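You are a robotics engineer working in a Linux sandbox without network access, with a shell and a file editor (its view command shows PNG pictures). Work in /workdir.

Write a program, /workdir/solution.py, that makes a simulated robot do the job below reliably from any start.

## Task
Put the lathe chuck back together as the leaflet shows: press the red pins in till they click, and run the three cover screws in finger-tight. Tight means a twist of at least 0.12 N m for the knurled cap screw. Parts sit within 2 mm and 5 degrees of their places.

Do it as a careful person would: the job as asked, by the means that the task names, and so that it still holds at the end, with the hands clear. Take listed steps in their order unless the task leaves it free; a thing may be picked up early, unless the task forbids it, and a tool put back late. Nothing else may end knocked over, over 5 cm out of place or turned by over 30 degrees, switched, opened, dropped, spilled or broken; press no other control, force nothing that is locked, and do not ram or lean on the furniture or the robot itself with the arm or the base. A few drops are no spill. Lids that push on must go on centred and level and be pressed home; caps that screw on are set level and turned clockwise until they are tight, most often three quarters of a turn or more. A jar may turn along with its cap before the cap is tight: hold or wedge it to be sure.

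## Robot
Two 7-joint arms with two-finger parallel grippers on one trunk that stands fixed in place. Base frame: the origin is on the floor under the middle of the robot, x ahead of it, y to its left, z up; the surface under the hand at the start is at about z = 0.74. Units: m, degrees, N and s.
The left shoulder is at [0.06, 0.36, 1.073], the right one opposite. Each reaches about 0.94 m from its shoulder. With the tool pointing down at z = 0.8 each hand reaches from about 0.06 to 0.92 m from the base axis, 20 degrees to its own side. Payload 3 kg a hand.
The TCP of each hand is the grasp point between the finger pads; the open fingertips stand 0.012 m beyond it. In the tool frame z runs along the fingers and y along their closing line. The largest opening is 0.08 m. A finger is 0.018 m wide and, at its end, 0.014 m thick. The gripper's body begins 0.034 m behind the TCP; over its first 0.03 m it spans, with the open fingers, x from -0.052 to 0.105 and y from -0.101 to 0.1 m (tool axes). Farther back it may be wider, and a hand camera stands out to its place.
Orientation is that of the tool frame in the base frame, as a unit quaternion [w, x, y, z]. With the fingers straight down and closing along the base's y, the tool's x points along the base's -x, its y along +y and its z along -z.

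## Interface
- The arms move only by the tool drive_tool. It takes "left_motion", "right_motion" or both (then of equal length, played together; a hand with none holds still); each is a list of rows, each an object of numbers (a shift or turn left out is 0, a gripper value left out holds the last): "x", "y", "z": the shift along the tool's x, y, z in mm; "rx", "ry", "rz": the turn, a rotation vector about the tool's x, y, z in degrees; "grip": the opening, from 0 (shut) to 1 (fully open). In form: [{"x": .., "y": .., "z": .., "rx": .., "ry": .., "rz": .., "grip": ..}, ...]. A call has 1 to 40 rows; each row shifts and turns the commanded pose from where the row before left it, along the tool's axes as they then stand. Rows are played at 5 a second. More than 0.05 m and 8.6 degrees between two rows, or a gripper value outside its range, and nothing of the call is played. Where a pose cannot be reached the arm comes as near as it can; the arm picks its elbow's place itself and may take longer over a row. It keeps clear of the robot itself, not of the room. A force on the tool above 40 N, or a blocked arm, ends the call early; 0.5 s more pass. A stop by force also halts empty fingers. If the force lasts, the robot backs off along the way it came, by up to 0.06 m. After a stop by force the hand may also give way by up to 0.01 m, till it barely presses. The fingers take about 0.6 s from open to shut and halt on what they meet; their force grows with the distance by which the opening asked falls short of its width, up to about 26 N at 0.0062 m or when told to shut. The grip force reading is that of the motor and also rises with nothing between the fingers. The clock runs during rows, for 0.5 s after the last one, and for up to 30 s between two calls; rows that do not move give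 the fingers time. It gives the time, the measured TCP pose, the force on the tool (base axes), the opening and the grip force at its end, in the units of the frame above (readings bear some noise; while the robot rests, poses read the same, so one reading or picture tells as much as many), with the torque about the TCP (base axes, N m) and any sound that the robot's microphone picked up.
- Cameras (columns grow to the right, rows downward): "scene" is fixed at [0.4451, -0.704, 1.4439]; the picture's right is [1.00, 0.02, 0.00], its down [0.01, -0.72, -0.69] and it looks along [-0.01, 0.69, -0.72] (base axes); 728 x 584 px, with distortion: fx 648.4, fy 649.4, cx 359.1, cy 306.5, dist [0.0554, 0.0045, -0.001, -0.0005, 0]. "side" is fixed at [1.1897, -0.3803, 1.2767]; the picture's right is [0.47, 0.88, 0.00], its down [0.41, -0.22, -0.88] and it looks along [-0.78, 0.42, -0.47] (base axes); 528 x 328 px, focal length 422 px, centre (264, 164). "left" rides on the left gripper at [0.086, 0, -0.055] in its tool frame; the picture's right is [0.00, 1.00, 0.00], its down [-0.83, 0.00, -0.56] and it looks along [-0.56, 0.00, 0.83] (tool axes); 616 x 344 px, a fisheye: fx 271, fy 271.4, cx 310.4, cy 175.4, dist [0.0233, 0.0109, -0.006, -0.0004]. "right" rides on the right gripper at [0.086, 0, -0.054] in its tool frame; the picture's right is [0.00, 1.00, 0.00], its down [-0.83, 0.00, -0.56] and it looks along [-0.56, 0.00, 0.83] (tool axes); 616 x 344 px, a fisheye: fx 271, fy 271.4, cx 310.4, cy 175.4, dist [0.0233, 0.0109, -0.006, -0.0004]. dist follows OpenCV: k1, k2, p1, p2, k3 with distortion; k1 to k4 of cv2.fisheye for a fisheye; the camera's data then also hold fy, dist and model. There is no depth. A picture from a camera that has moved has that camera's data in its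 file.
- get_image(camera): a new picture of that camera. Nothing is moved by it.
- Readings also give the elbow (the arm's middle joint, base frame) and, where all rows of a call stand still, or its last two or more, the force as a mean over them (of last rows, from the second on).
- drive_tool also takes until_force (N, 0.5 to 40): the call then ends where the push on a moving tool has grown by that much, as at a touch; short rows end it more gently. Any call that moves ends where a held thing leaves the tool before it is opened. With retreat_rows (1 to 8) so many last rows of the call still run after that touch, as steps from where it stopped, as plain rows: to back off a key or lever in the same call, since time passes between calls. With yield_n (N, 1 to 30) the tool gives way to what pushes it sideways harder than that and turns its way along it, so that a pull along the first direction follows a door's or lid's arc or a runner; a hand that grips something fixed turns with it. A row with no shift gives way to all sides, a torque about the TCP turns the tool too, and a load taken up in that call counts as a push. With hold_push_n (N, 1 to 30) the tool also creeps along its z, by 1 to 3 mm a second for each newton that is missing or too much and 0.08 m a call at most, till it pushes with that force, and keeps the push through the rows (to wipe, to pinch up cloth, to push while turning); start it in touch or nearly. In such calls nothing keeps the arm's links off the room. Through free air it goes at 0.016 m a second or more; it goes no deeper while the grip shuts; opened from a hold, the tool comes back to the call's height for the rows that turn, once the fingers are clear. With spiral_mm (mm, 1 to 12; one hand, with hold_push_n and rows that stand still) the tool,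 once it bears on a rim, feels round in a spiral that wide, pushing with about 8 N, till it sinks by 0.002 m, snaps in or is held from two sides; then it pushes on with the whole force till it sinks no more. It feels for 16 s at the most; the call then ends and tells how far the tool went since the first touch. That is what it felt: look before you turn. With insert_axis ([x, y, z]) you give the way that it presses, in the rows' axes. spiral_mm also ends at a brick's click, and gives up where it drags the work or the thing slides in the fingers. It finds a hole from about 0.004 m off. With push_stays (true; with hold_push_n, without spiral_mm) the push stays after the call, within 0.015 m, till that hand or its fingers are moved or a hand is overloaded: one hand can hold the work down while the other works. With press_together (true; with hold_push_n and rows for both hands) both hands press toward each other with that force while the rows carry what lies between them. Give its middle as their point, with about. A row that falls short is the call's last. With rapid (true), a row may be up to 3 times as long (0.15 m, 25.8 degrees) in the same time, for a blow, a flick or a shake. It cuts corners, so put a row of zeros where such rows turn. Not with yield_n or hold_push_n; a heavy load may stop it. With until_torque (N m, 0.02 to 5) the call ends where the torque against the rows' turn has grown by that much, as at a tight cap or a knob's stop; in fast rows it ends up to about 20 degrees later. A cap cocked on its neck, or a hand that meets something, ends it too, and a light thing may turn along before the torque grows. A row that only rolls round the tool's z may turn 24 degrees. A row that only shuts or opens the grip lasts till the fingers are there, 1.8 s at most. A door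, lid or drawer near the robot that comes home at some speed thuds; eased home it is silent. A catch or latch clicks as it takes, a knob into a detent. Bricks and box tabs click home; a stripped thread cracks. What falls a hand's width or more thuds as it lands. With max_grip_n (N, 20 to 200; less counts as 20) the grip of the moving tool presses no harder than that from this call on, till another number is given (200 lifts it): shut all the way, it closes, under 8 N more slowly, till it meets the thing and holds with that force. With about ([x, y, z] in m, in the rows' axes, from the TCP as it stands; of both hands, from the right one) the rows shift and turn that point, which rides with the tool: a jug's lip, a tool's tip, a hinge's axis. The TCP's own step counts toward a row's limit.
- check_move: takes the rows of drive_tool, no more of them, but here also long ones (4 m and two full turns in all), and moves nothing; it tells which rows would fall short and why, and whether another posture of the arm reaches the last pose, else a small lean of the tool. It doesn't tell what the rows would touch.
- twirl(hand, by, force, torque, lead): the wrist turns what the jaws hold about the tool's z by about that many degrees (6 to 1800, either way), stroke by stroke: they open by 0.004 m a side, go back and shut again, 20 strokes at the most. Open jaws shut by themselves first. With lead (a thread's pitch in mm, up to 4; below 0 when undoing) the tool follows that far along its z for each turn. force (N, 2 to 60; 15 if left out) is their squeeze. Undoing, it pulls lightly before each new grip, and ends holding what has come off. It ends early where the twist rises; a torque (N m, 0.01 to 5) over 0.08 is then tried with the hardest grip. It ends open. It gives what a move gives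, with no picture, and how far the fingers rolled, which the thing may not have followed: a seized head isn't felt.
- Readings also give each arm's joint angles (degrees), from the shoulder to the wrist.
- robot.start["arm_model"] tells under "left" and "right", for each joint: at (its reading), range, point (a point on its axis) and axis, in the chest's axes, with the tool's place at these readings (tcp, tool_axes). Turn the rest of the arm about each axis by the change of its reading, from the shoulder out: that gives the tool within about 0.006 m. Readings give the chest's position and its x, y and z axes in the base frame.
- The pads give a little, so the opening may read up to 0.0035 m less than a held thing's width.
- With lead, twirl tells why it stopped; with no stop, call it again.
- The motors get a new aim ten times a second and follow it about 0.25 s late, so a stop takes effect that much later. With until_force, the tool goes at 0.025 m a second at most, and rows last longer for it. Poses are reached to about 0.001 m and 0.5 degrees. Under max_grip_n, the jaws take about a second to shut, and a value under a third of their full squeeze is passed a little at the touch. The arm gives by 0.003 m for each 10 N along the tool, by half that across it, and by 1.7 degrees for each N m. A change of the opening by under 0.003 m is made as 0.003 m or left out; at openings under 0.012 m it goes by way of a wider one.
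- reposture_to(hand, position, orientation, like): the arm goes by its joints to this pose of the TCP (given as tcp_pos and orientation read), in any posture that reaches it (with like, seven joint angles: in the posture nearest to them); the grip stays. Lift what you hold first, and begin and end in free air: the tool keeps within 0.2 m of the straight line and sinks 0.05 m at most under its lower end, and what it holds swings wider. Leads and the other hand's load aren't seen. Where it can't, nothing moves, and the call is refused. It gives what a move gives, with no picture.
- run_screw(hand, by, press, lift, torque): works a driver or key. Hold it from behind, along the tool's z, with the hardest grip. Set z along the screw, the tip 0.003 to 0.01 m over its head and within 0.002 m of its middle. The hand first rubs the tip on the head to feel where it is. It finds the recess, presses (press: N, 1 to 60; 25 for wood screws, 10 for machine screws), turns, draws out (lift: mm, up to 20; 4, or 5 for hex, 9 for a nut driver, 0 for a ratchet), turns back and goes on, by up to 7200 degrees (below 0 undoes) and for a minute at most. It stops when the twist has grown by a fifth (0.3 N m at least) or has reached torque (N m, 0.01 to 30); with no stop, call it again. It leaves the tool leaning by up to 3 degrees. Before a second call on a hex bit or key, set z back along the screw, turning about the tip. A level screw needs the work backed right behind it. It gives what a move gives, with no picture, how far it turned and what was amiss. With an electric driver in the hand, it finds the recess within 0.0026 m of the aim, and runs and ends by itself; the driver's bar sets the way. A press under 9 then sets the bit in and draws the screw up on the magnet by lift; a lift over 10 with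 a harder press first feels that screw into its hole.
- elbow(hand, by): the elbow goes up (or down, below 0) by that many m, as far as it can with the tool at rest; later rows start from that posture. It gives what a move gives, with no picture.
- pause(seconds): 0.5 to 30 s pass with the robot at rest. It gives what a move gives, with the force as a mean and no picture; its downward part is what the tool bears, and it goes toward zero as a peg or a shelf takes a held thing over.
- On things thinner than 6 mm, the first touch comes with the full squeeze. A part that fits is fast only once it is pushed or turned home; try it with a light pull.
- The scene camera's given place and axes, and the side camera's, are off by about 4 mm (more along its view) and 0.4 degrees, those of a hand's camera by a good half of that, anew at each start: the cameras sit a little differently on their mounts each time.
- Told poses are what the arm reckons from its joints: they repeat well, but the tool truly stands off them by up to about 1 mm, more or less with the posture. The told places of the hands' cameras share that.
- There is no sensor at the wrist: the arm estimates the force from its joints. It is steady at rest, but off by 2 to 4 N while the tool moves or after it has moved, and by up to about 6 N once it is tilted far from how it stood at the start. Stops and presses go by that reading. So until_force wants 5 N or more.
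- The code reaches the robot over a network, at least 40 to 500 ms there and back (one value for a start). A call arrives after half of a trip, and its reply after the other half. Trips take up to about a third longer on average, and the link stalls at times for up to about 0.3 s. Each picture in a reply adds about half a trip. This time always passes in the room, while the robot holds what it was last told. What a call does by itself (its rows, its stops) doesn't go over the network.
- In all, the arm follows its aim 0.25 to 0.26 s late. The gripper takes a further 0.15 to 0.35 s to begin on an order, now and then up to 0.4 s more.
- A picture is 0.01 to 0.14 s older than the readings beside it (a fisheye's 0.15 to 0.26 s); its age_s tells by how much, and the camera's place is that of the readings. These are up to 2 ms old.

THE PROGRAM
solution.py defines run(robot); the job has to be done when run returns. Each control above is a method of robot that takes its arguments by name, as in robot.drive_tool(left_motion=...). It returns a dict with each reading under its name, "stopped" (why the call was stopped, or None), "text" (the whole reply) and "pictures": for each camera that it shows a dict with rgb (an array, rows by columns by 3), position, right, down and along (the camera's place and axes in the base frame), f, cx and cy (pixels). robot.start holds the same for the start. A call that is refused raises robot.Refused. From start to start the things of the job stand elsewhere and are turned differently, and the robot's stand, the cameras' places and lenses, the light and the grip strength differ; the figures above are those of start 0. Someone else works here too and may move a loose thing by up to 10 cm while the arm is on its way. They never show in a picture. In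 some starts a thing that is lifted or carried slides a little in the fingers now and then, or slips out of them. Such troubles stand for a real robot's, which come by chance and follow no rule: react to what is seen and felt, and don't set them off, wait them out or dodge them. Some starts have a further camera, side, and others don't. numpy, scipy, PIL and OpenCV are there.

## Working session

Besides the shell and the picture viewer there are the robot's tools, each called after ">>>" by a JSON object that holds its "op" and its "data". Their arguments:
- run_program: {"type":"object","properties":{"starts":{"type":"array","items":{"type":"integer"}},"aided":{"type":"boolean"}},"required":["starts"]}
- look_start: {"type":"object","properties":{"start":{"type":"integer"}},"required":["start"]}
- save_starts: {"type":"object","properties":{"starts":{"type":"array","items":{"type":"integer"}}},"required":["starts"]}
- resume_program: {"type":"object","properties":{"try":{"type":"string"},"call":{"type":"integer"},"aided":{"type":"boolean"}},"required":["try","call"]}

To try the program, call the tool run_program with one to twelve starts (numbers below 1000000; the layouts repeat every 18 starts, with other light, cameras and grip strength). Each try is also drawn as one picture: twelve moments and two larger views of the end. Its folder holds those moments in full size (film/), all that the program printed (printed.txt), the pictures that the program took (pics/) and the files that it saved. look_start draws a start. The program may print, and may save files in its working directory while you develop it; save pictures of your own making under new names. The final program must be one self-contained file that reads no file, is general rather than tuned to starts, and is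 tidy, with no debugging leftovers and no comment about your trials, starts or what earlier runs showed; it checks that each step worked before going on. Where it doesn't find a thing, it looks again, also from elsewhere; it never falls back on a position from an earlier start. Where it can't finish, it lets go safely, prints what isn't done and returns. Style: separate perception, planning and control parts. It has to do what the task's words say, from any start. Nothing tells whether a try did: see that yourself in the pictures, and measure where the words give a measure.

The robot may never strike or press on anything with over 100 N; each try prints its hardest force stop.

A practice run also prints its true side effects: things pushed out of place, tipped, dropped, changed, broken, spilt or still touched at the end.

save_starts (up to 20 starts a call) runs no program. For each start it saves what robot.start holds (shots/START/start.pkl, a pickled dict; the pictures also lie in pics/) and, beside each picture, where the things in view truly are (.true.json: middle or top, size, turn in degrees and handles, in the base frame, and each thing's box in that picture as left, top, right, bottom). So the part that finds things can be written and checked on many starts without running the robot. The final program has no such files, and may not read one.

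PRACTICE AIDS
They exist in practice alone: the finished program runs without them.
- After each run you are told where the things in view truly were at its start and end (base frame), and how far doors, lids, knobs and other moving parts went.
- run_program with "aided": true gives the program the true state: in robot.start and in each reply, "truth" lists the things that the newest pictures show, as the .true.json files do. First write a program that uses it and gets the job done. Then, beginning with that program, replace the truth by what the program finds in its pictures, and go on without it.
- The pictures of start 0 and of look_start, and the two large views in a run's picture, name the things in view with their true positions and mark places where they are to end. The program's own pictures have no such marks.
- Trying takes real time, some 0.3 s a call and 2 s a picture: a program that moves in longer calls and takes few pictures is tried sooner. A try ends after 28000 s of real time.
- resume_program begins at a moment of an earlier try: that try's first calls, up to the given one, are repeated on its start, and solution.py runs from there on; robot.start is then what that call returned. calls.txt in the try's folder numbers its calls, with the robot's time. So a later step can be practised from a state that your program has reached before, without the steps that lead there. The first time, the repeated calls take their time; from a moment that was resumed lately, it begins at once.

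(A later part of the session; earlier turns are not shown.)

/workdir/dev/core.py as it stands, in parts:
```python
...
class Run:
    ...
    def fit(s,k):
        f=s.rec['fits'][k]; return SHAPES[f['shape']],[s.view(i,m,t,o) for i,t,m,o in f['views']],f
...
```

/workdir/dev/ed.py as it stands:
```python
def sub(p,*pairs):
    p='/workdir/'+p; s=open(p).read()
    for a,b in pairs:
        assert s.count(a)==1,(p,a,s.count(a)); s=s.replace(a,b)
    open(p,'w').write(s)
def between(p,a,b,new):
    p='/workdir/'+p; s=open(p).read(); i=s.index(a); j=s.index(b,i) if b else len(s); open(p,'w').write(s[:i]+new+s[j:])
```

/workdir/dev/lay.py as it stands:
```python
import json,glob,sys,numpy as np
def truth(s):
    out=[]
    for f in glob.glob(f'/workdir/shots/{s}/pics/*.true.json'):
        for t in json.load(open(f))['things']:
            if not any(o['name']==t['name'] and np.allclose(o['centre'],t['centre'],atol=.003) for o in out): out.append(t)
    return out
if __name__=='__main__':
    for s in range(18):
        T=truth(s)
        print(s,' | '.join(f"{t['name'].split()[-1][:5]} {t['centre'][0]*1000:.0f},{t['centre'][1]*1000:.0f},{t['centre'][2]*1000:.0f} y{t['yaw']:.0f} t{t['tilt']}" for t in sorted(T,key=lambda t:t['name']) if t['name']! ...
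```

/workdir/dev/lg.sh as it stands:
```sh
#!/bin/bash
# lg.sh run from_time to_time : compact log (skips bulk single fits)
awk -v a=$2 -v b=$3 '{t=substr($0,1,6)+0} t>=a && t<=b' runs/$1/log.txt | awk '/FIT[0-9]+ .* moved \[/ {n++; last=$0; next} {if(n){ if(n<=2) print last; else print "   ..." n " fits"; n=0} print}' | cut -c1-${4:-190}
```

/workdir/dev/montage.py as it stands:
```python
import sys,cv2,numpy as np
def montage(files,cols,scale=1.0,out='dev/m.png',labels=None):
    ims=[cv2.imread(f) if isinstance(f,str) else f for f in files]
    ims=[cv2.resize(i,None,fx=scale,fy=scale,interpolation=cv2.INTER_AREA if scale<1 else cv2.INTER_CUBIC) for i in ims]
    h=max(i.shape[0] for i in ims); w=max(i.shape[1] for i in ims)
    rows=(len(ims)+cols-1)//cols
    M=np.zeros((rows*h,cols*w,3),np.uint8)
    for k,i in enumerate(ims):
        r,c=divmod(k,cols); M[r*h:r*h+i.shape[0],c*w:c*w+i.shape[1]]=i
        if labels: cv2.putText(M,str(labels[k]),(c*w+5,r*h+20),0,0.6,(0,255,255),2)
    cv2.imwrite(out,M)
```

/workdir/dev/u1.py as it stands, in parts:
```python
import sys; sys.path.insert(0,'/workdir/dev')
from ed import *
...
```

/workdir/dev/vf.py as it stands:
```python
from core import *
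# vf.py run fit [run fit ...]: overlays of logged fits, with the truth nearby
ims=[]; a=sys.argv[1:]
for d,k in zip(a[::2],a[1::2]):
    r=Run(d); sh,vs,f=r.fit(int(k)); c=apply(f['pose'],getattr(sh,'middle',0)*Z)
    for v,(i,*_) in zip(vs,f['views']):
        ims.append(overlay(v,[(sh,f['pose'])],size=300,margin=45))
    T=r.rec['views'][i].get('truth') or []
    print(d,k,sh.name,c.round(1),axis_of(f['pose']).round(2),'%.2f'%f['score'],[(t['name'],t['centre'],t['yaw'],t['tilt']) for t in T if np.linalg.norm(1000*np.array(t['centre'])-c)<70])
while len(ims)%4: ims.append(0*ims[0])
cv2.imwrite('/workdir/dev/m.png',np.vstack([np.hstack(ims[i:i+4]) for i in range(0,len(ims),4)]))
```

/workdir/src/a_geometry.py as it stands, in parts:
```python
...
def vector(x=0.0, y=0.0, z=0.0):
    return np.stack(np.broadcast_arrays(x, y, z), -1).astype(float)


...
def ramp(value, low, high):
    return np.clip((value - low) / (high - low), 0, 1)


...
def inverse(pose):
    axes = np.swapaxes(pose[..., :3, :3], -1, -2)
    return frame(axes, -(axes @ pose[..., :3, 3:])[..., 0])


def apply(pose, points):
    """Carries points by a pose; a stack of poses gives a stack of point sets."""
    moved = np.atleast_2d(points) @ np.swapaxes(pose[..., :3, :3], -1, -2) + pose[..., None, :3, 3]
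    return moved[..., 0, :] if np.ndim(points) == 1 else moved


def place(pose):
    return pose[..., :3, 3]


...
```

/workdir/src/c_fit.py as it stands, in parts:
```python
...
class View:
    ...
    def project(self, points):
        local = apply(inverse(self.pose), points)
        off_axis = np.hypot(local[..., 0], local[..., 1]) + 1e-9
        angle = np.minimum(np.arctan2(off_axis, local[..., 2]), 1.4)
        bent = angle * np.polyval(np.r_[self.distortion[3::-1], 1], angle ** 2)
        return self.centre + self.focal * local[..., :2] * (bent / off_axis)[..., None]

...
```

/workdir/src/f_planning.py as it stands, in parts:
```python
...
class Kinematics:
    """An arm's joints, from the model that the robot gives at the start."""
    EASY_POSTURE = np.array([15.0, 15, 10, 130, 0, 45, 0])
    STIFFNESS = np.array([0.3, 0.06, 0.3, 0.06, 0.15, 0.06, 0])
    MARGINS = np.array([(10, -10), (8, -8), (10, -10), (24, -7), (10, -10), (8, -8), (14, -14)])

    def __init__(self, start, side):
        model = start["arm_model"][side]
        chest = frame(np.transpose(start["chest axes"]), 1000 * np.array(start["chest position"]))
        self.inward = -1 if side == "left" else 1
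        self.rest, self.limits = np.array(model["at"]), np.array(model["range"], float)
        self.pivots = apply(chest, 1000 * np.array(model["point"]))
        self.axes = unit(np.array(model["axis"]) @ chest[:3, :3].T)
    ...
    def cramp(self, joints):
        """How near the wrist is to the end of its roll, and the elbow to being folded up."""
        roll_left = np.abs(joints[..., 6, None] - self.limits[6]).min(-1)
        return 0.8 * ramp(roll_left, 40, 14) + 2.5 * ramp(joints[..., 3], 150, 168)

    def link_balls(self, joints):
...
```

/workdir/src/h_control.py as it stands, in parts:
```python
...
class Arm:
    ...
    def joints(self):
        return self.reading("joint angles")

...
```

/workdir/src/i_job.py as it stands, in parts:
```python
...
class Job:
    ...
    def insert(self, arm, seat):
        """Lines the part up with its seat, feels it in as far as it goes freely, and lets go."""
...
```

```bash
cd /workdir && python - <<'E'
import sys; sys.path.insert(0,'/workdir/dev')
from ed import *
sub('src/f_planning.py',('(24, -7)','(15, -7)'),
('''        """How near the wrist is to the end of its roll, and the elbow to being folded up."""
        roll_left = np.abs(joints[..., 6, None] - self.limits[6]).min(-1)
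        return 0.8 * ramp(roll_left, 40, 14) + 2.5 * ramp(joints[..., 3], 150, 168)
''','''        """How near the wrist is to the end of its roll, and the elbow to being folded up or stretched out."""
        roll_left, elbow = np.abs(joints[..., 6, None] - self.limits[6]).min(-1), joints[..., 3]
        cramp = 0.8 * ramp(roll_left, 40, 14) + 2.5 * ramp(elbow, 150, 168) + 3 * ramp(elbow, 50, 28)
        return np.where(elbow < 28, np.inf, cramp)
'''))
E
dev/lg.sh 022_start1805 895 1270 175 | grep -v " J \| g \|pads\|fits$" | cut -c1-175 | head -70
```

```text
 901.3  #494 r m3 [ 307.7 -329.3  800.9] F [-0.4 -0.3  0.4] w 27.4 j7 3  
 901.3 FIT429 screw pics [495] at [ 312.24 -330.54  748.6 ] axis [ 0.98 -0.22 -0.  ] score 0.42 moved [ 0.07  0.25  0.07  0.04 -0.15  0.  ]
 903.6  #496 r m8 [ 307.4 -329.1  766.4] F [-0.8  1.   0.1] w 27.4 j7 1 _force=10 
 905.6  #497 r m7 [ 307.8 -329.3  756.6] F [ 0.   0.2 -0.5] w 27.4 j7 1 _force=8 
 908.1  #499 r m4 [ 307.2 -329.2  801.2] F [ 0.2  1.1 -1. ] w 15.8 j7 3  
 910.7 SETBACK the screw slipped out of the fingers
 931.7 FIT430 leaflet pics [504, 506, 510, 512] at [708.23  27.46 743.54] axis [0. 0. 1.] score 0.46  
 931.7 FIT431 block pics [504, 506, 510, 512] at [ 476.   -361.75  739.  ] axis [-0. -0.  1.] score 0.57  
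 942.3 FIT432 block pics [514, 516] at [ 475.67 -361.56  739.  ] axis [-0. -0.  1.] score 0.41 moved [-0.31  0.22  0.    0.    0.   -0.39]
 942.3 FIT433 screw pics [514, 516] at [ 454.87 -322.43  759.4 ] axis [-0.24 -0.97 -0.02] score 0.46  
 942.3 FIT434 screw pics [514, 516] at [ 454.84 -322.44  759.45] axis [-0.24 -0.97 -0.02] score 0.46  
 949.9 FIT435 screw pics [519] at [ 454.8  -322.13  759.26] axis [-0.23 -0.97 -0.01] score 0.5 moved [ 0.36  0.11 -0.29  0.49 -0.52  0.  ]
 952.4  #520 r m9 [ 450.2 -323.1  776.2] F [-0.6  0.   0.7] w 27.9 j7 -169 _force=10 
 954.1  #521 r m6 [ 450.8 -322.6  771.8] F [-1.3 -0.4  0.6] w 27.9 j7 -169 _force=8 STOP5
 955.3  #522 r m4 [ 450.8 -322.8  771.8] F [-1.6 -0.3  4. ] w 27.9 j7 -169 _force=8 STOP3
 955.3 SETBACK the fingers met something on the way down
 957.7  #524 r m4 [ 450.3 -322.9  811.4] F [-1.   0.5  0.1] w 35.0 j7 -167  
 979.1 FIT436 leaflet pics [527, 529, 533, 535] at [707.87  27.04 744.06] axis [ 0. -0.  1.] score 0.46  
 979.1 FIT437 block pics [527, 529, 533, 535] at [ 475.45 -361.9   739.16] axis [-0. -0.  1.] score 0.55  
 988.9 FIT438 block pics [537, 539] at [ 474.43 -361.02  739.16] axis [-0. -0.  1.] score 0.4 moved [-0.95  0.96  0.    0.   -0.   -0.25]
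 988.9 FIT439 screw pics [537, 539] at [ 589.7  -396.9   747.71] axis [ 0.17 -0.93 -0.32] score 0.5  
 988.9 FIT440 screw pics [537, 539] at [ 589.72 -396.91  747.69] axis [ 0.17 -0.93 -0.32] score 0.5  
 997.8 FIT441 screw pics [542] at [ 589.2  -396.63  748.15] axis [ 0.17 -0.93 -0.32] score 0.47 moved [ 0.32  0.46 -0.49  0.09 -0.01 -0.  ]
1000.0  #543 r m8 [ 588.6 -393.5  766. ] F [-0.5 -0.2  0.2] w 27.2 j7 61 _force=10 
1001.8  #544 r m6 [ 589.4 -393.1  756.1] F [-0.6 -0.1 -0.2] w 27.2 j7 60 _force=8 
1004.6  #546 r m5 [ 588.7 -393.2  801.3] F [-1.2  0.4 -0.4] w 15.2 j7 62  
1013.6  #548 r m5 [ 594.2 -272.1  799. ] F [-0.7  1.6 -0.1] w 15.2 j7 -172  
1017.8  #549 r m17 [ 595.1 -272.9  755.1] F [-0.7  1.3  0.9] w 15.2 j7 -172 _force=6 STOP17
1018.7  #550 r m2 [ 595.2 -272.9  755.1] F [-1.6  1.3  3.6] w 15.2 j7 -172 _force=6 
1021.5  #552 r m5 [ 594.4 -272.2  798.7] F [-1.   0.8 -0.8] w 25.3 j7 -172  
1026.3  #556 r m3 [ 581.6 -274.8  830.4] F [ 0.4  0.4 -0.9] w 80.0 j7 -169  
1030.4  #558 r m3 [ 585.4 -267.1  805.8] F [-1.5 -0.2  0.5] w 80.0 j7 -79  
1030.4 FIT442 block pics [555, 559] at [ 473.66 -361.19  739.16] axis [-0. -0.  1.] score 0.46 moved [-0.77 -0.12  0.    0.   -0.    0.15]
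1030.4 FIT443 screw pics [555, 559] at [ 588.95 -272.48  748.59] axis [-1.    0.   -0.03] score 0.53  
1030.4 FIT444 screw pics [555, 559] at [ 588.95 -272.48  748.58] axis [-1.    0.   -0.03] score 0.53  
1036.5 FIT445 screw pics [562] at [ 588.95 -272.77  748.79] axis [-1.    0.01  0.  ] score 0.5 moved [ 0.04 -0.29  0.   -0.13  0.23  0.  ]
1038.8  #563 r m8 [ 578.2 -272.8  764.4] F [0.1 0.2 1.3] w 20.1 j7 10 _force=10 
1040.8  #564 r m7 [ 577.3 -272.   753.8] F [-0.5  0.4 -0.1] w 20.1 j7 11 _force=8 
1043.5  #566 r m5 [ 578.1 -272.7  798.2] F [-0.5  1.2 -0.2] w 6.7 j7 10  
1054.2  #570 l m5 [ 558.3 -152.   920.1] F [-0.2 -1.1  1. ] w 23.8 j7 -10  
1055.7  #572 l m2 [ 559.8 -157.   913.7] F [ 0.5 -0.3  0.3] w 23.8 j7 -12  
1058.1  #573 l m9 [ 559.5 -167.3  903.5] F [ 0.2 -1.9  0.6] w 23.8 j7 -11 _force=8 
1062.0  #576 r m5 [ 559.7 -225.9  925.6] F [-0.6 -0.7 -0.6] w 21.7 j7 -131  
1064.3  #577 r m7 [ 560.5 -224.8 1055.8] F [-0.4 -1.4 -1.6] w 21.7 j7 -116  
1071.4  #580 l m2 [409.5 -50.3 852.9] F [ 0.5 -1.1  0.6] w 15.6 j7 69  
1072.6  #582 l m2 [410.3 -49.6 850.1] F [ 0.  -1.2  1.7] w 15.6 j7 69  
1073.5  #583 l m2 [410.4 -49.8 845.5] F [-0.1 -0.8  1.2] w 15.6 j7 69  
1075.4  #584 l m6 [410.4 -49.7 835.7] F [1.5 0.4 1.2] w 15.4 j7 69 _force=8 STOP6
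1076.3  #585 l m2 [410.4 -49.8 835.7] F [0.2 2.  6.2] w 15.4 j7 69 _force=8 
1085.3  #586 l m30 [410.  -49.7 834.7] F [ 0.  -0.9  3.1] w 15.4 j7 -144 torque=0.3 
1089.7  #588 l m11 [410.7 -50.5 834.2] F [ 0.9 -1.6  0.7] w 23.4 j7 70  
1090.6  #589 l m2 [409.6 -49.5 834.7] F [-0.4 -0.2 -0.1] w 23.4 j7 69  
1091.6  #590 l m2 [410.4 -49.  834.7] F [-0.2 -0.4  0.4] w 23.4 j7 69  
1096.5  #592 l m10 [409.9 -49.6 833.9] F [ 0.7 -2.   0.1] w 15.2 j7 -144 torque=0.3 
1100.5  #594 l m11 [410.3 -49.3 834.2] F [ 1.4 -1.8  0.8] w 23.2 j7 69  
1104.2  #596 l m10 [410.2 -49.8 833.1] F [-0.2 -0.6  0.8] w 15.2 j7 -144 torque=0.3 
1108.2  #598 l m11 [410.4 -48.8 832.7] F [ 0.1 -1.1  0.5] w 23.2 j7 69  
1109.2  #599 l m2 [410.1 -50.5 832.8] F [-0.2 -0.6 -0.9] w 23.2 j7 69  
1113.1  #601 l m10 [410.1 -49.7 831.8] F [3.2 1.5 0.9] w 15.0 j7 -144 torque=0.3 
1117.1  #603 l m11 [409.3 -50.5 831.7] F [ 1.1 -1.6  0.5] w 23.2 j7 71  
1118.1  #604 l m2 [410.9 -49.6 832.2] F [-0.1 -0.6  0.5] w 23.2 j7 70  
1121.8  #606 l m10 [409.7 -49.3 831.3] F [-4.   0.4  1. ] w 15.0 j7 -144 torque=0.3 
1126.7  #608 l m11 [410.9 -50.1 831.3] F [-0.7 -0.8  0.6] w 23.2 j7 69  
1127.7  #609 l m2 [409.6 -49.7 831. ] F [-0.2 -0.8 -0.3] w 23.2 j7 69  
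1131.5  #611 l m10 [409.7 -49.4 830.4] F [ 1.  -2.7  1.1] w 15.4 j7 -144 torque=0.3 
1135.3  #613 l m11 [410.1 -49.1 830.4] F [ 0.6 -0.6 -0.1] w 23.4 j7 70  
1140.5  #615 l m10 [409.5 -49.1 829.3] F [ 0.4 -1.   1.5] w 15.2 j7 -144 torque=0.3 
1144.6  #617 l m10 [410.  -48.4 829.3] F [ 0.7 -0.5  0.5] w 23.2 j7 71  
1145.5  #618 l m2 [409.6 -50.3 829. ] F [-0.6 -0.5  0.6] w 23.2 j7 69  
1146.5  #619 l m2 [409.6 -50.2 829.1] F [ 0.2 -0.3 -0.4] w 23.2 j7 69  
```

```bash
cd /workdir && dev/lg.sh 022_start1805 1160 1400 175 | grep -v " J \|pads\|fits$\|block\|leaflet" | cut -c1-165 | head -52; cat src/d_scene.py | sed -n 1,150p
```

```text
1160.5  #630 l m12 [410.3 -49.8 837.2] F [ 0.3 -0.6  0.3] w 0.0 j7 65 _force=7 STOP12
1161.9  #631 l m4 [410.3 -49.7 837.2] F [-0.1 -0.9  1.4] w 0.0 j7 65 _force=7 STOP4
1162.8  #632 l m2 [410.1 -49.7 848.1] F [-0.4 -0.6  0. ] w 0.0 j7 64  
1162.8 NOTE height 0.12
1163.8  #633 l m2 [410.1 -49.7 849.2] F [-0.2 -1.4  0.7] w 0.0 j7 64  
1165.0  #634 l m3 [410.1 -49.7 874. ] F [ 0.4 -0.5  1.1] w 0.0 j7 63  
1169.2  #636 r g [ 400.3 -469.8 1050.1] F [-0.3  0.3  0.1] w 79.8 j7 -12  
1175.6 FIT499 screw pics [638, 640] at [ 455.14 -322.62  758.77] axis [-0.14 -0.99 -0.02] score 0.46  
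1175.6 FIT500 screw pics [638, 640] at [ 455.13 -322.63  758.8 ] axis [-0.14 -0.99 -0.01] score 0.46  
1181.3  #641 r g [ 450.8 -318.6  814.2] F [-0.3  1.6 -0.4] w 32.9 j7 -112  
1185.1 FIT501 screw pics [643] at [ 455.3  -323.33  758.87] axis [-0.14 -0.99 -0.  ] score 0.4 moved [-0.   -0.27  0.67  0.03 -0.12 -0.  ]
1187.6  #644 r m9 [ 455.1 -324.   773.6] F [-0.6  0.5  0.2] w 32.9 j7 9 _force=10 
1189.1  #645 r m6 [ 456.9 -323.9  776.6] F [2.9 0.2 4.3] w 32.9 j7 7 _force=8 STOP5
1189.7  #646 r m8 [ 454.1 -323.6  771.5] F [0.1 0.3 2. ] w 32.9 j7 7 _force=8 stopped in row 1 (right hand): the force on the tool passed its limit at 51 N (the read
1190.7  #647 r m5 [ 454.5 -323.6  771.4] F [-0.6  0.3  2.5] w 32.9 j7 7 _force=8 STOP2
1190.7 SETBACK the fingers met something on the way down
1191.9  #648 r g [ 454.5 -323.5  771.4] F [0.4 0.3 0.1] w 39.7 j7 7  
1193.3  #649 r m4 [ 455.  -323.9  808.8] F [-0.7  1.   0.6] w 39.7 j7 11  
1196.8  #651 l g [ 400.3  470.  1050.2] F [ 0.3 -0.8  1.1] w 80.0 j7 -12  
1207.4  #657 r g [ 399.9 -469.5 1050.1] F [-1.3  1.1  0.5] w 79.8 j7 -11  
1223.9 FIT505 screw pics [663, 665] at [ 455.48 -323.13  758.27] axis [-0.15 -0.99 -0.01] score 0.47  
1223.9 FIT506 screw pics [663, 665] at [ 455.48 -323.12  758.26] axis [-0.15 -0.99 -0.01] score 0.47  
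1229.6  #666 r g [ 450.6 -318.3  814.3] F [-0.4  1.6 -0.7] w 27.7 j7 -112  
1234.0  #668 r m9 [ 454.9 -324.3  774. ] F [-0.8  0.7  0.4] w 27.7 j7 -163 _force=10 
1235.7  #669 r m7 [ 454.8 -324.2  770.5] F [-15.6   0.1  30.8] w 27.6 j7 -164 _force=8 STOP5
1236.8  #670 r m5 [ 455.  -324.1  770.6] F [ 0.1  0.6 -0.1] w 27.7 j7 -163 _force=8 STOP2
1236.8 SETBACK the fingers met something on the way down
1238.1  #671 r g [ 455.1 -324.1  770.6] F [ 0.1  0.5 -0.2] w 34.8 j7 -163  
1239.5  #672 r m4 [ 455.3 -325.   808.2] F [-0.4  0.6 -0.5] w 34.8 j7 -164  
1254.7  #679 r g [ 399.3 -469.6 1050.1] F [-0.5  0.1 -0.7] w 79.6 j7 -12  
1271.3 FIT510 screw pics [685, 687] at [ 455.39 -323.    758.72] axis [-0.13 -0.99 -0.02] score 0.46  
1271.3 FIT511 screw pics [685, 687] at [ 455.36 -323.01  758.77] axis [-0.14 -0.99 -0.01] score 0.46  
1276.8  #688 r g [ 450.8 -321.4  814.6] F [-0.9  0.1 -0.2] w 32.9 j7 -113  
1281.2  #690 r m8 [ 456.  -324.2  775.9] F [-0.4  1.1 -0.9] w 32.9 j7 -171 _force=10 
1282.8  #691 r m7 [ 456.9 -324.5  772.3] F [-0.5  1.5  0.2] w 32.9 j7 -172 _force=8 STOP5
1283.9  #692 r m5 [ 456.4 -324.7  772.3] F [ 0.3  1.4 -1.2] w 32.9 j7 -172 _force=8 STOP3
1283.9 SETBACK the fingers met something on the way down
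1285.1  #693 r g [ 456.4 -324.6  772.3] F [ 0.3  1.4 -1.2] w 39.7 j7 -172  
1286.5  #694 r m4 [ 456.1 -324.5  810.4] F [-0.3  1.  -0.8] w 39.7 j7 -171  
1300.6  #701 r g [ 400.  -469.9 1050.4] F [-1.5  1.  -0.4] w 79.8 j7 -12  
1336.2 FIT517 screw pics [717, 719] at [ 455.5  -322.82  759.22] axis [-0.12 -0.99 -0.07] score 0.46  
1336.2 FIT518 screw pics [717, 719] at [ 455.5  -322.83  759.24] axis [-0.12 -0.99 -0.07] score 0.46  
1341.1  #720 r g [ 450.3 -318.4  814.7] F [-0.1  0.3 -0.9] w 33.3 j7 -113  
1347.2  #722 r m9 [ 453.4 -324.   777.6] F [-0.4  0.6 -0.4] w 33.3 j7 5 _force=10 
1349.2  #723 r m7 [ 452.9 -323.8  767.7] F [-0.4  0.4 -0.8] w 33.3 j7 4 _force=8 
1350.3  #724 r g [ 452.9 -323.8  767.7] F [-0.3  0.5 -0.7] w 22.4 j7 4  
1351.7  #725 r m4 [ 453.7 -323.9  811.8] F [ 0.2  1.2 -1.5] w 22.4 j7 5  
1358.0  #727 r m17 [ 594.8 -260.3  756.2] F [-0.1  0.5  1.2] w 22.4 j7 11 _force=6 STOP17
1359.1  #728 r m2 [ 595.1 -260.2  756.2] F [-0.4  0.8  1.3] w 22.4 j7 12 _force=6 STOP2
1360.2  #729 r g [ 595.1 -260.2  756.2] F [-0.3  0.8  1.1] w 32.5 j7 12  
1361.6  #730 r m4 [ 594.9 -260.5  800.7] F [-0.6  0.4 -0.1] w 32.5 j7 11  
1362.8  #731 r g [ 594.9 -260.5  800.6] F [-0.7  0.4 -0.1] w 80.0 j7 11  
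# ======================================================================================================
# Perception: what stands where on the table
# ======================================================================================================

class Part:
    """A part of the job, where it was last seen, and whether it has been put in its place."""

    def __init__(self, shape, pose, fitted=False):
        self.shape, self.pose, self.fitted = shape, pose, fitted

    @property
    def centre(self):
        return apply(self.pose, self.shape.middle * Z)


class Scene:
    """The chuck (from the middle of its rim), the parts block, the leaflet and the parts."""

    def __init__(self):
        self.chuck = self.block = self.leaflet = self.free_table = None
        self.back_wall = 900.0  # the x beyond which the bench's back and its shelves stand
        self.parts = []
        self.dismissed = []  # (shape, place) where a close look found no such part
        self.troubles = []  # places where fetching a part went wrong
        self.misses = []  # tool poses in which the fingers got no hold

    def loose(self, shape):
        return [part for part in self.parts if part.shape is shape and not part.fitted]

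    def trouble_with(self, part):
        return sum(level_distance(part.centre, spot) < 20 for spot in self.troubles)

    def easiest(self, shape):
        """The loose part of this kind that has given the least trouble and lies nearest to the chuck."""
        return min(self.loose(shape),
                   key=lambda part: (self.trouble_with(part), level_distance(part.centre, place(self.chuck))))

    def support(self, points):
        """The height of the table, chuck or block under the points."""
        height = np.full(np.shape(points)[:-1], TABLE)
        if self.chuck is not None:
            discs = [part for part in self.parts if part.fitted and isinstance(part.shape, Disc)]
            for part in [Part(CHUCK, self.chuck)] + discs:
                height = np.maximum(height, part.pose[2, 3] + part.shape.top_at(level_distance(points, place(part.pose))))
        if self.block is not None:
            local = apply(inverse(self.block), points)
            over = (np.abs(local[..., :2]) < np.array(BLOCK_SIZE) / 2).all(-1)
            height = np.where(over, TABLE + np.where(local[..., 0] > 0, BLOCK_STEPS[1], BLOCK_STEPS[0]), height)
        return height

    def clearance(self, points, ignore=()):
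        """The distance from each point to the nearest thing that stands on the table, up to about 60 mm.
        Until the table has been seen, the leaflet may stand anywhere on its far side."""
        flat = points.reshape(-1, 3)
        room = np.minimum(self.back_wall - flat[:, 0], 200)
        if self.chuck is None:
            room = np.minimum(room, np.maximum(flat[:, 2] - TABLE - LEAFLET_SIZE[2], 450 - flat[:, 0]))
        for pose, extent, distance in self.obstacles(ignore):
            near = np.flatnonzero((flat[:, 2] < pose[2, 3] + extent + 60)
                                  & (np.abs(flat[:, :2] - place(pose)[:2]) < extent + 60).all(1))
            if len(near):
                room[near] = np.minimum(room[near], distance(apply(inverse(pose), flat[near])))
        return room.reshape(points.shape[:-1])

    def sight(self, eyes, target, ignore=()):
        """How far the line of sight from each eye to the target keeps from the things on the table."""
        line = target + np.linspace(0.06, 0.7, 22)[:, None] * (eyes - target)[..., None, :]
        return self.clearance(line, ignore).min(-1)

    def over_chuck(self, point, margin=0.0):
        return self.chuck is not None and level_distance(point, place(self.chuck)) < RIM_RADIUS + margin

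    def obstacles(self, ignore):
        if self.chuck is not None:
            yield self.chuck, PLATE_RADIUS, chuck_distance
        if self.block is not None:
            yield self.block, BLOCK_SIZE[1], block_distance
        if self.leaflet is not None:
            yield self.leaflet, LEAFLET_SIZE[2], leaflet_distance
        for part in self.parts:
            if part not in ignore:
                yield part.pose, max(part.shape.radius, part.shape.tip), part.shape.distance


def chuck_distance(points):
    clamps = [box_distance(apply(turn(Z, -angle), points), (RIM_RADIUS, -8, PLATE_TOP), (97, 8, PLATE_TOP + 12))
              for angle in SCREW_ANGLES]
    return np.min(clamps + [tube_distance(points, -RIM_HEIGHT, PLATE_TOP, PLATE_RADIUS),
                            tube_distance(points, PLATE_TOP, CAVITY_FLOOR, RIM_RADIUS),
                            tube_distance(points, PLATE_TOP, 0, RIM_RADIUS, CAVITY_RADIUS),
                            tube_distance(points, PLATE_TOP, -4, 19)], 0)


def block_distance(points):
    x, y = np.array(BLOCK_SIZE) / 2
    rails = [box_distance(points, (-69, side - 11, 0), (-38, side + 11, RAIL_HEIGHT)) for side in CRADLE_PLACES]
    return np.min(rails + [box_distance(points, (-x, -y, 0), (x, y, BLOCK_STEPS[0])),
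                           box_distance(points, (0, -y, 0), (x, y, BLOCK_STEPS[1]))], 0)


def leaflet_distance(points):
    half, height = LEAFLET_SIZE[0] / 2, LEAFLET_SIZE[2]
    off_face = ((np.abs(points[:, 0]) - half) * height + points[:, 2] * half) / np.hypot(half, height)
    return np.max([off_face, np.abs(points[:, 1]) - LEAFLET_SIZE[1] / 2, points[:, 2] - height], 0) - 2


def hull_mask(view, points):
    mask = np.zeros(view.rgb.shape[:2], np.uint8)
    cv2.fillConvexPoly(mask, cv2.convexHull(view.project(points).round().astype(np.int32)), 1)
    return mask


def hidden_mask(view, scene):
    """Where the fingers, the leaflet and the chuck's body hide the table in a picture."""
    rows, columns = np.indices(view.rgb.shape[:2])
    tip = view.project(apply(view.tool, vector(PAD_HALF, view.opening / 2 - 6, FINGERTIP + 4)))
    mask = ((rows > tip[1]) & (np.abs(columns - view.centre[0]) > tip[0] - view.centre[0])).astype(np.uint8)
    if scene.chuck is not None:
        rim = (RIM_RADIUS + 3) * heading(np.arange(0, 360, 10))
        mask |= hull_mask(view, apply(scene.chuck, np.vstack([rim + 2 * Z, rim + (PLATE_TOP + 12) * Z])))
    if scene.leaflet is not None:
        depth, width, height = LEAFLET_SIZE
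        up, side = combinations(np.linspace(0, 1, 8), (-1, 1))
        for along in np.linspace(-width / 2 + 17, width / 2 - 17, 11):
            mask |= hull_mask(view, apply(scene.leaflet, np.vstack(
                [vector(side * (depth / 2 * (1 - up) + 5), along + end, up * (height + 6)) for end in (-23, 23)])))
    return mask


class Chart:
    """The views laid together as seen from straight above, and how far each cell looks like each kind of surface."""
    CELL = 2.5
    GRID = vector(*np.meshgrid(np.arange(150, 1150, CELL), np.arange(-720, 720, CELL), indexing="ij"))

    def __init__(self, views, scene, height):
        self.points = self.GRID + vector(z=height)
        total, weights = 0, 1e-6
        for view in views:
            pixels, sight = view.project(self.points), place(view.pose) - self.points
            seen = view.in_picture(pixels) & (view.sample(pixels, hidden_mask(view, scene) * np.float32(1)) == 0)
            tone = tone_of(view.rgb)
            around = cv2.medianBlur(np.clip(45 * tone[..., 2], 0, 255).astype(np.uint8), 41) / np.float32(45)
            layers = view.sample(pixels, np.dstack([tone, tone[..., 2] - around]))
            layers[..., :3] -= self.table_tone(layers[seen][:, :3])
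            weight = seen * (400 * sight[..., 2] / (sight ** 2).sum(-1)) ** 4
            total, weights = total + layers * weight[..., None], weights + weight
        red, blue, light, contrast = np.moveaxis(total / weights[..., None], -1, 0)
        warm = ramp(red - blue, 0.10, 0.22)
        self.table = (weights > 1e-3) * (1 - warm) * ramp(-red - blue, 0.42, 0.22) * ramp(light, -0.9, -0.5)
        on_table = self.table_top()
```

```bash
cd /workdir && ls runs/022_start1805/pics | sed -n 100,112p | tr '\n' ' '; cd dev && python vf.py 022_start1805 500 501 | head
```

```text
320_right.png 327_left.json 327_left.png 329_left.json 329_left.png 332_left.json 332_left.png 343_right.json 343_right.png 353_right.json 353_right.png 377_left.json 377_left.png 022_start1805 500 screw [ 454.9 -324.1  758.8] [-0.14 -0.99 -0.01] 0.46 []
```

View /workdir/dev/m.png

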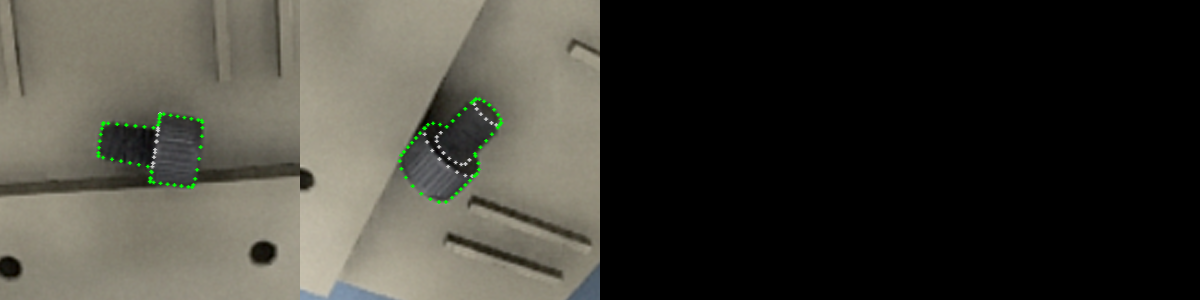

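```bash
cd /workdir/dev && cat core.py | head -60; cat vf.py
```

```text
"""Loads src/*.py into one namespace for offline tests."""
import glob,json,sys,time
sys.path.insert(0,'/workdir/dev')
for _f in sorted(glob.glob('/workdir/src/*.py')): exec(compile(open(_f).read(),_f,'exec'))
from montage import montage
from lay import truth
np.set_printoptions(precision=2,suppress=True,linewidth=200)
def told_camera_pose(picture):
    u, _, v = np.linalg.svd(np.array([picture["right"], picture["down"], picture["along"]], float).T)
    return frame(u @ v, 1000 * np.array(picture["position"]))
def pic(f):
    d=json.load(open(f[:-4]+'.json')); d['rgb']=cv2.imread(f)[...,::-1].copy(); return d
import pickle,functools
@functools.cache
def start_of(s): return pickle.load(open(f'/workdir/shots/{s}/start.pkl','rb'))
@functools.cache
def told_mount(s,h):
    st=start_of(s); q=st[h+'_orientation']; T=frame(Rotation.from_quat([*q[1:],q[0]]).as_matrix(),1000*np.array(st[h+'_tcp_pos']))
    return inverse(T)@told_camera_pose(st['pictures'][h])
@functools.cache
def true_mount(s,h): return calibrate_mount([view(f'/workdir/shots/{s}/pics/000_{h}.png',cal=False)]).pose
def view(f,opening=80.,cal=True):
    import re
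    s=int(re.search(r'(?:shots/|_start)(\d+)/',f).group(1)); h='left' if 'left' in f.split('/')[-1] else 'right'; p=pic(f)
    v=View(p,told_camera_pose(p)@inverse(told_mount(s,h)),true_mount(s,h) if cal else told_mount(s,h),opening); v.file=f; return v
COL={0:(255,255,255),1:(0,255,255),2:(255,0,255),3:(255,255,0),4:(0,0,255),5:(0,255,0),6:(0,128,255)}
def overlay(v,items,size=360,margin=12,gamma=.75,box=None):
    """items: (shape,pose) list; crops around the first"""
    pts=[];cols=[]
    for k,(sh,po) in enumerate(items):
        e=sh.outline(apply(inverse(po),place(v.pose))); P=apply(po,e.point); ok=v.sees(P); px=v.project(P)[ok]
        if k==0 and box is None:
            if not len(px): px=np.array([v.centre])
            c=(px.min(0)+px.max(0))/2; h=(px.max(0)-px.min(0)).max()/2+margin; box=(c,h)
        pts+=list(px); cols+=[(200,200,200) if a==b else COL[max(a,b) if min(a,b)==0 else a] for a,b in zip(e.inside[ok],e.outside[ok])]
    c,h=box; s=size/(2*h); M=np.array([[s,0,size/2-s*c[0]],[0,s,size/2-s*c[1]]])
    im=cv2.imread(v.file) if hasattr(v,'file') else v.rgb[...,::-1]
    im=cv2.warpAffine((255*(im/255.)**gamma).astype(np.uint8),M,(size,size),flags=cv2.INTER_CUBIC)
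    for p,k in zip(pts,cols): cv2.circle(im,tuple(int(x) for x in np.round((M@np.r_[p,1])*16)),20,k,-1,cv2.LINE_AA,4)
    return im
def rim_report(shape,items,reach=3):
    """items: (view,pose). Per (z,r) circle: least-squares dz, dr."""
    G={}
    for v,po in items:
        m=match_edges(shape,po,v,reach)
        if not m: continue
        rad=unit(m.point*[1,1,0]); e=lambda d:((v.project(apply(po,m.point+d))-m.pixel)*m.normal).sum(1)
        e0=e(0); J=np.stack([e(.1*Z)-e0,e(.1*rad)-e0],1)*10
        for p,j,r,w in zip(m.point,J,e0,m.weight):
            k=(round(p[2],2),round(np.hypot(*p[:2]),2))
            if any(abs(k[0]-z)<.01 and abs(k[1]-q)<.01 for z,q in zip(shape.z,shape.r)): G.setdefault(k,[]).append((*j,r,w))
    for k,a in sorted(G.items()):
        a=np.array(a); x=np.zeros(2)
        for _ in range(8):
            w=a[:,3]/(1+((a[:,:2]@x+a[:,2])/.7)**2); x=-np.linalg.solve((a[:,:2].T*w)@a[:,:2]+.05*np.eye(2),(a[:,:2].T*w)@a[:,2])
        print('  ',shape.name,(float(k[0]),float(k[1])),'->',np.array(k)+x,'n',len(a),'w',round(a[:,3].mean(),2))
class Run:
    def __init__(s,d):
        s.d=glob.glob(f'/workdir/runs/{d}*')[0] if not d.startswith('/') else d; s.rec=pickle.load(open(s.d+'/rec.pkl','rb'))
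        s.files=[f for f in sorted(glob.glob(s.d+'/pics/*.png'),key=lambda f:int(f.split('/')[-1].split('_')[0])) if not f.split('/')[-1].startswith('000')]
from core import *
# vf.py run fit [run fit ...]: overlays of logged fits, with the truth nearby
ims=[]; a=sys.argv[1:]
for d,k in zip(a[::2],a[1::2]):
    r=Run(d); sh,vs,f=r.fit(int(k)); c=apply(f['pose'],getattr(sh,'middle',0)*Z)
    for v,(i,*_) in zip(vs,f['views']):
        ims.append(overlay(v,[(sh,f['pose'])],size=300,margin=45))
    T=r.rec['views'][i].get('truth') or []
    print(d,k,sh.name,c.round(1),axis_of(f['pose']).round(2),'%.2f'%f['score'],[(t['name'],t['centre'],t['yaw'],t['tilt']) for t in T if np.linalg.norm(1000*np.array(t['centre'])-c)<70])
while len(ims)%4: ims.append(0*ims[0])
cv2.imwrite('/workdir/dev/m.png',np.vstack([np.hstack(ims[i:i+4]) for i in range(0,len(ims),4)]))
```

```bash
cd /workdir/dev && cat > b1.py <<'E'
from core import *
# rectify views of the block into its own frame at given heights
ims=[]
for d in ('022_start1805','022_start1811'):
    r=Run(d); ks=[k for k,f in enumerate(r.rec['fits']) if f['shape']=='block' and len(f['views'])==2]
    for k in (ks[0],ks[-1]):
        sh,vs,f=r.fit(k); po=f['pose']
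        for v,z in ((vs[0],18),(vs[1],18)):
            g=vector(*np.meshgrid(np.arange(-90,90,.6),np.arange(-115,115,.6),indexing='ij'))+z*Z
            px=v.project(apply(po,g)).astype(np.float32); im=cv2.remap(v.rgb[...,::-1].copy(),px[...,0],px[...,1],cv2.INTER_CUBIC)
            for x in (-78.5,-10,0,78.5): cv2.line(im,(0,int((x+90)/.6)),(25,int((x+90)/.6)),(0,0,255),1); cv2.line(im,(360,int((x+90)/.6)),(384,int((x+90)/.6)),(0,0,255),1)
            e=apply(inverse(po),place(v.pose)); cv2.putText(im,'eye %d %d %d'%tuple(e),(5,12),0,.45,(0,255,255)); ims.append(im)
cv2.imwrite('m.png',np.vstack([np.hstack(ims[:4]),np.hstack(ims[4:])]))
E
python b1.py
```

```text
[ WARN:0@0.405] global loadsave.cpp:1063 imwrite_ Unsupported depth image for selected encoder is fallbacked to CV_8U.
```

View /workdir/dev/m.png

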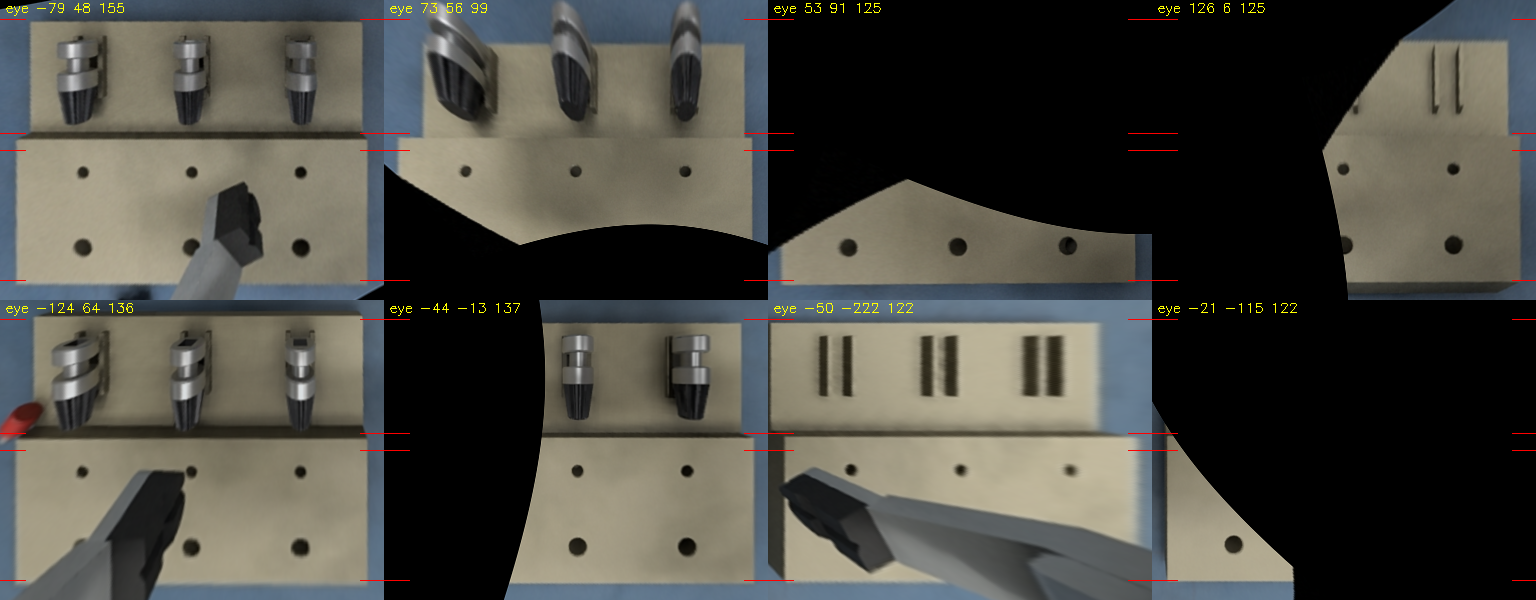

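```bash
cd /workdir && grep -n "BLOCK" src/*.py | cut -c1-170; dev/lg.sh 022_start1800 105 175 200 | head -30; dev/lg.sh 022_start1812 725 750 200 | head -24
```

```text
src/b_shapes.py:134:BLOCK_SIZE, BLOCK_STEPS = (157.0, 210.0), (10.0, 18.0)
src/b_shapes.py:136:BLOCK_HOLES = vector(*combinations((13, 58.5), CRADLE_PLACES, BLOCK_STEPS[1]))
src/b_shapes.py:156:    (x, y), (low, high) = np.array(BLOCK_SIZE) / 2, BLOCK_STEPS
src/b_shapes.py:162:    for hole in BLOCK_HOLES:
src/b_shapes.py:195:BLOCK = Shape("block", extra=block_edges())
src/d_scene.py:47:            over = (np.abs(local[..., :2]) < np.array(BLOCK_SIZE) / 2).all(-1)
src/d_scene.py:48:            height = np.where(over, TABLE + np.where(local[..., 0] > 0, BLOCK_STEPS[1], BLOCK_STEPS[0]), height)
src/d_scene.py:77:            yield self.block, BLOCK_SIZE[1], block_distance
src/d_scene.py:95:    x, y = np.array(BLOCK_SIZE) / 2
src/d_scene.py:97:    return np.min(rails + [box_distance(points, (-x, -y, 0), (x, y, BLOCK_STEPS[0])),
src/d_scene.py:98:                           box_distance(points, (0, -y, 0), (x, y, BLOCK_STEPS[1]))], 0)
src/d_scene.py:222:    x, y = np.array(BLOCK_SIZE) / 2
src/d_scene.py:225:    return likeliest(BLOCK, views, guesses, known, 5)
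src/d_scene.py:280:        off_outline = np.abs((np.abs(apply(inverse(scene.block), chart.points)[..., :2]) - np.array(BLOCK_SIZE) / 2).max(-1))
src/d_scene.py:282:        for hole in apply(scene.block, BLOCK_HOLES):
src/d_scene.py:307:    scene.block = find_block(views, Chart(views, scene, TABLE + np.mean(BLOCK_STEPS)), scene.block)
src/e_close.py:80:    if scene.block is not None and level_distance(part.centre, place(scene.block)) < BLOCK_SIZE[1]:
src/e_close.py:81:        fit = fit_shape(BLOCK, views, scene.block, (3, 3, 0.01, 0.01, 0.01, 1.5))
src/e_close.py:82:        if fit.score > BLOCK.least_score:
 106.2  #47 l J [ 399.9  470.2 1049.7] F [-2.  -0.5 -0.2] w 79.7 [ -8 -33 -10 154  -6  59 -13]  
 109.5  #48 r J [364.7 242.  849.7] F [ 1.  -0.4 -0.3] w 80.0 [ 44  40  22  97 -20  46 -15]  
 113.2  #50 r J [389.7 266.8 849.8] F [ 0.6 -0.8  1.7] w 80.0 [  44   46   23   87  -21   51 -106]  
 113.2 FIT20 thrust ring pics [49, 51] at [363.   267.61 740.37] axis [ 0.01 -0.    1.  ] score 0.56  
 116.9  #52 r g [389.8 266.6 849.8] F [ 0.4 -0.8  1.7] w 72.0 j7 -106  
 121.1  #53 r J [362.6 268.2 798.8] F [-0.2 -1.7  0. ] w 72.0 [ 47  49  20  90 -22  45  26]  
 121.1 FIT21 thrust ring pics [54] at [363.04 267.27 740.56] axis [-0. -0.  1.] score 0.54 moved [ 0.01 -0.35  0.2   0.09 -0.27 -0.  ]
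 123.9  #55 r m8 [363.4 267.8 764.5] F [-0.7 -0.3  0.3] w 72.0 j7 26 _force=10 
 126.1  #56 r m7 [363.3 266.9 753. ] F [ 0.  -2.7 -0.3] w 72.0 j7 27 _force=8 
 128.0  #57 r g [363.  267.  753.2] F [-0.2 -2.1  0.6] w 51.2 j7 26  
 129.8  #58 r m5 [362.8 267.6 798.7] F [ 1.1 -0.2 -1.4] w 51.2 j7 26  
 129.8 SETBACK the hand cannot reach its place
 132.2  #59 r m4 [362.6 267.9 848.8] F [ 1.7 -1.6 -2.7] w 51.2 j7 25  
 135.0  #60 r J [ 573.  -215.6  848.2] F [ 0.  -0.6 -1.1] w 51.2 [ 10  20   5 129   1  33  44]  
 137.2  #61 r m3 [ 571.5 -219.3  798.7] F [-0.1  0.2  0.7] w 51.2 j7 44  
 141.4  #62 r m17 [ 572.9 -218.1  753.1] F [ 1.  -0.4  0.3] w 51.2 j7 44 _force=6 
 142.8  #63 r g [ 573. -218.  753.] F [ 0.9 -0.2  1.6] w 61.4 j7 44  
 144.6  #64 r m5 [ 572.5 -217.3  798. ] F [ 0.6  0.6 -1. ] w 61.4 j7 44  
 147.4  #65 r J [ 399.6 -470.6 1050.4] F [ 1.8 -0.9 -1.8] w 61.4 [ -6 -34 -11 154  -7  60 -12]  
 148.7  #66 r g [ 400.  -470.5 1050.4] F [ 2.  -1.1 -2. ] w 80.0 j7 -11  
 151.6  #67 r J [ 547.6 -217.1  848.7] F [ 0.3 -0.7 -0.8] w 80.0 [ 10  16   6 136  -4  28  19]  
 155.4  #69 r J [ 572.9 -243.2  848.6] F [-0.3  0.3 -1.3] w 80.0 [  8  18   5 132  -3  30 -75]  
 155.4 FIT22 block pics [68, 70] at [ 425.06 -188.07  739.61] axis [-0.  0.  1.] score 0.4 moved [-0.51  0.81  0.   -0.   -0.   -0.14]
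 155.4 FIT23 thrust ring pics [68, 70] at [ 572.66 -218.04  740.2 ] axis [-0.01 -0.    1.  ] score 0.58  
 161.2  #71 r g [ 572.8 -243.3  848.4] F [-0.4  0.3 -1.2] w 72.0 j7 -74  
 165.5  #72 r J [ 572.5 -218.1  798.8] F [-1.3 -2.5  0.1] w 72.0 [ 12  26   4 130  -4  24  59]  
 165.5 FIT24 thrust ring pics [73] at [ 572.27 -217.5   740.65] axis [ 0. -0.  1.] score 0.48 moved [-0.64 -0.2   0.44 -0.12  0.13  0.  ]
 168.4  #74 r m9 [ 572.6 -217.7  763.4] F [-1.3 -2.1  0. ] w 72.0 j7 59 _force=10 
 170.4  #75 r m6 [ 573.3 -218.1  753.7] F [-0.3 -1.3 -0.7] w 72.0 j7 59 _force=8 
 172.6  #76 r g [ 573.3 -218.1  753.8] F [-0.2 -1.2 -0.7] w 50.9 j7 59  
 728.2  #390 l J [589.8  48.6 868.8] F [-1.   0.6 -1.3] w 10.8 [ 19  28  12 113  -8  40  65]  
 729.4  #391 l m3 [590.1  49.  844. ] F [ 0.9  0.2 -0.9] w 10.8 j7 66  
   ...6 fits
 730.5  #393 l m2 [591.2  49.1 839.9] F [ 0.9 -0.8  0. ] w 10.8 j7 66  
 731.4  #394 l m2 [590.2  48.9 837.4] F [ 1.3  0.  -0.3] w 10.8 j7 67  
 733.2  #395 l m6 [590.4  48.7 832. ] F [ 0.8 -0.8 -1. ] w 10.8 j7 66 _force=8 STOP6
 734.5  #396 l m4 [590.5  48.5 832.2] F [ 0.5 -0.6  0. ] w 10.8 j7 66 _force=8 STOP4
 744.2  #397 l m4 [587.3  47.1 830.6] F [ 1.2 -0.7  1.6] w 11.1 j7 67 push_n=10 ral_mm=4 the left tool went since the first touch: [-0.0033, -0.0014, -0.0017] | stopped in row 4 (left hand): it sank a
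 745.6  #398 l m4 [589.4  47.7 830.4] F [-1.9 -0.7  7.3] w 11.4 j7 67 _force=8 
 745.6 SETBACK it stuck 2.0 mm short of its place
 746.6  #399 l m2 [590.   50.6 840. ] F [ 0.4 -0.2 -1.3] w 11.4 j7 65  
 747.8  #400 l m3 [590.7  49.1 868.8] F [ 1.3 -0.1 -1.8] w 11.4 j7 65  
 749.6  #401 l m2 [591.   49.  893.9] F [ 0.5 -0.1 -0.4] w 11.4 j7 64  
```

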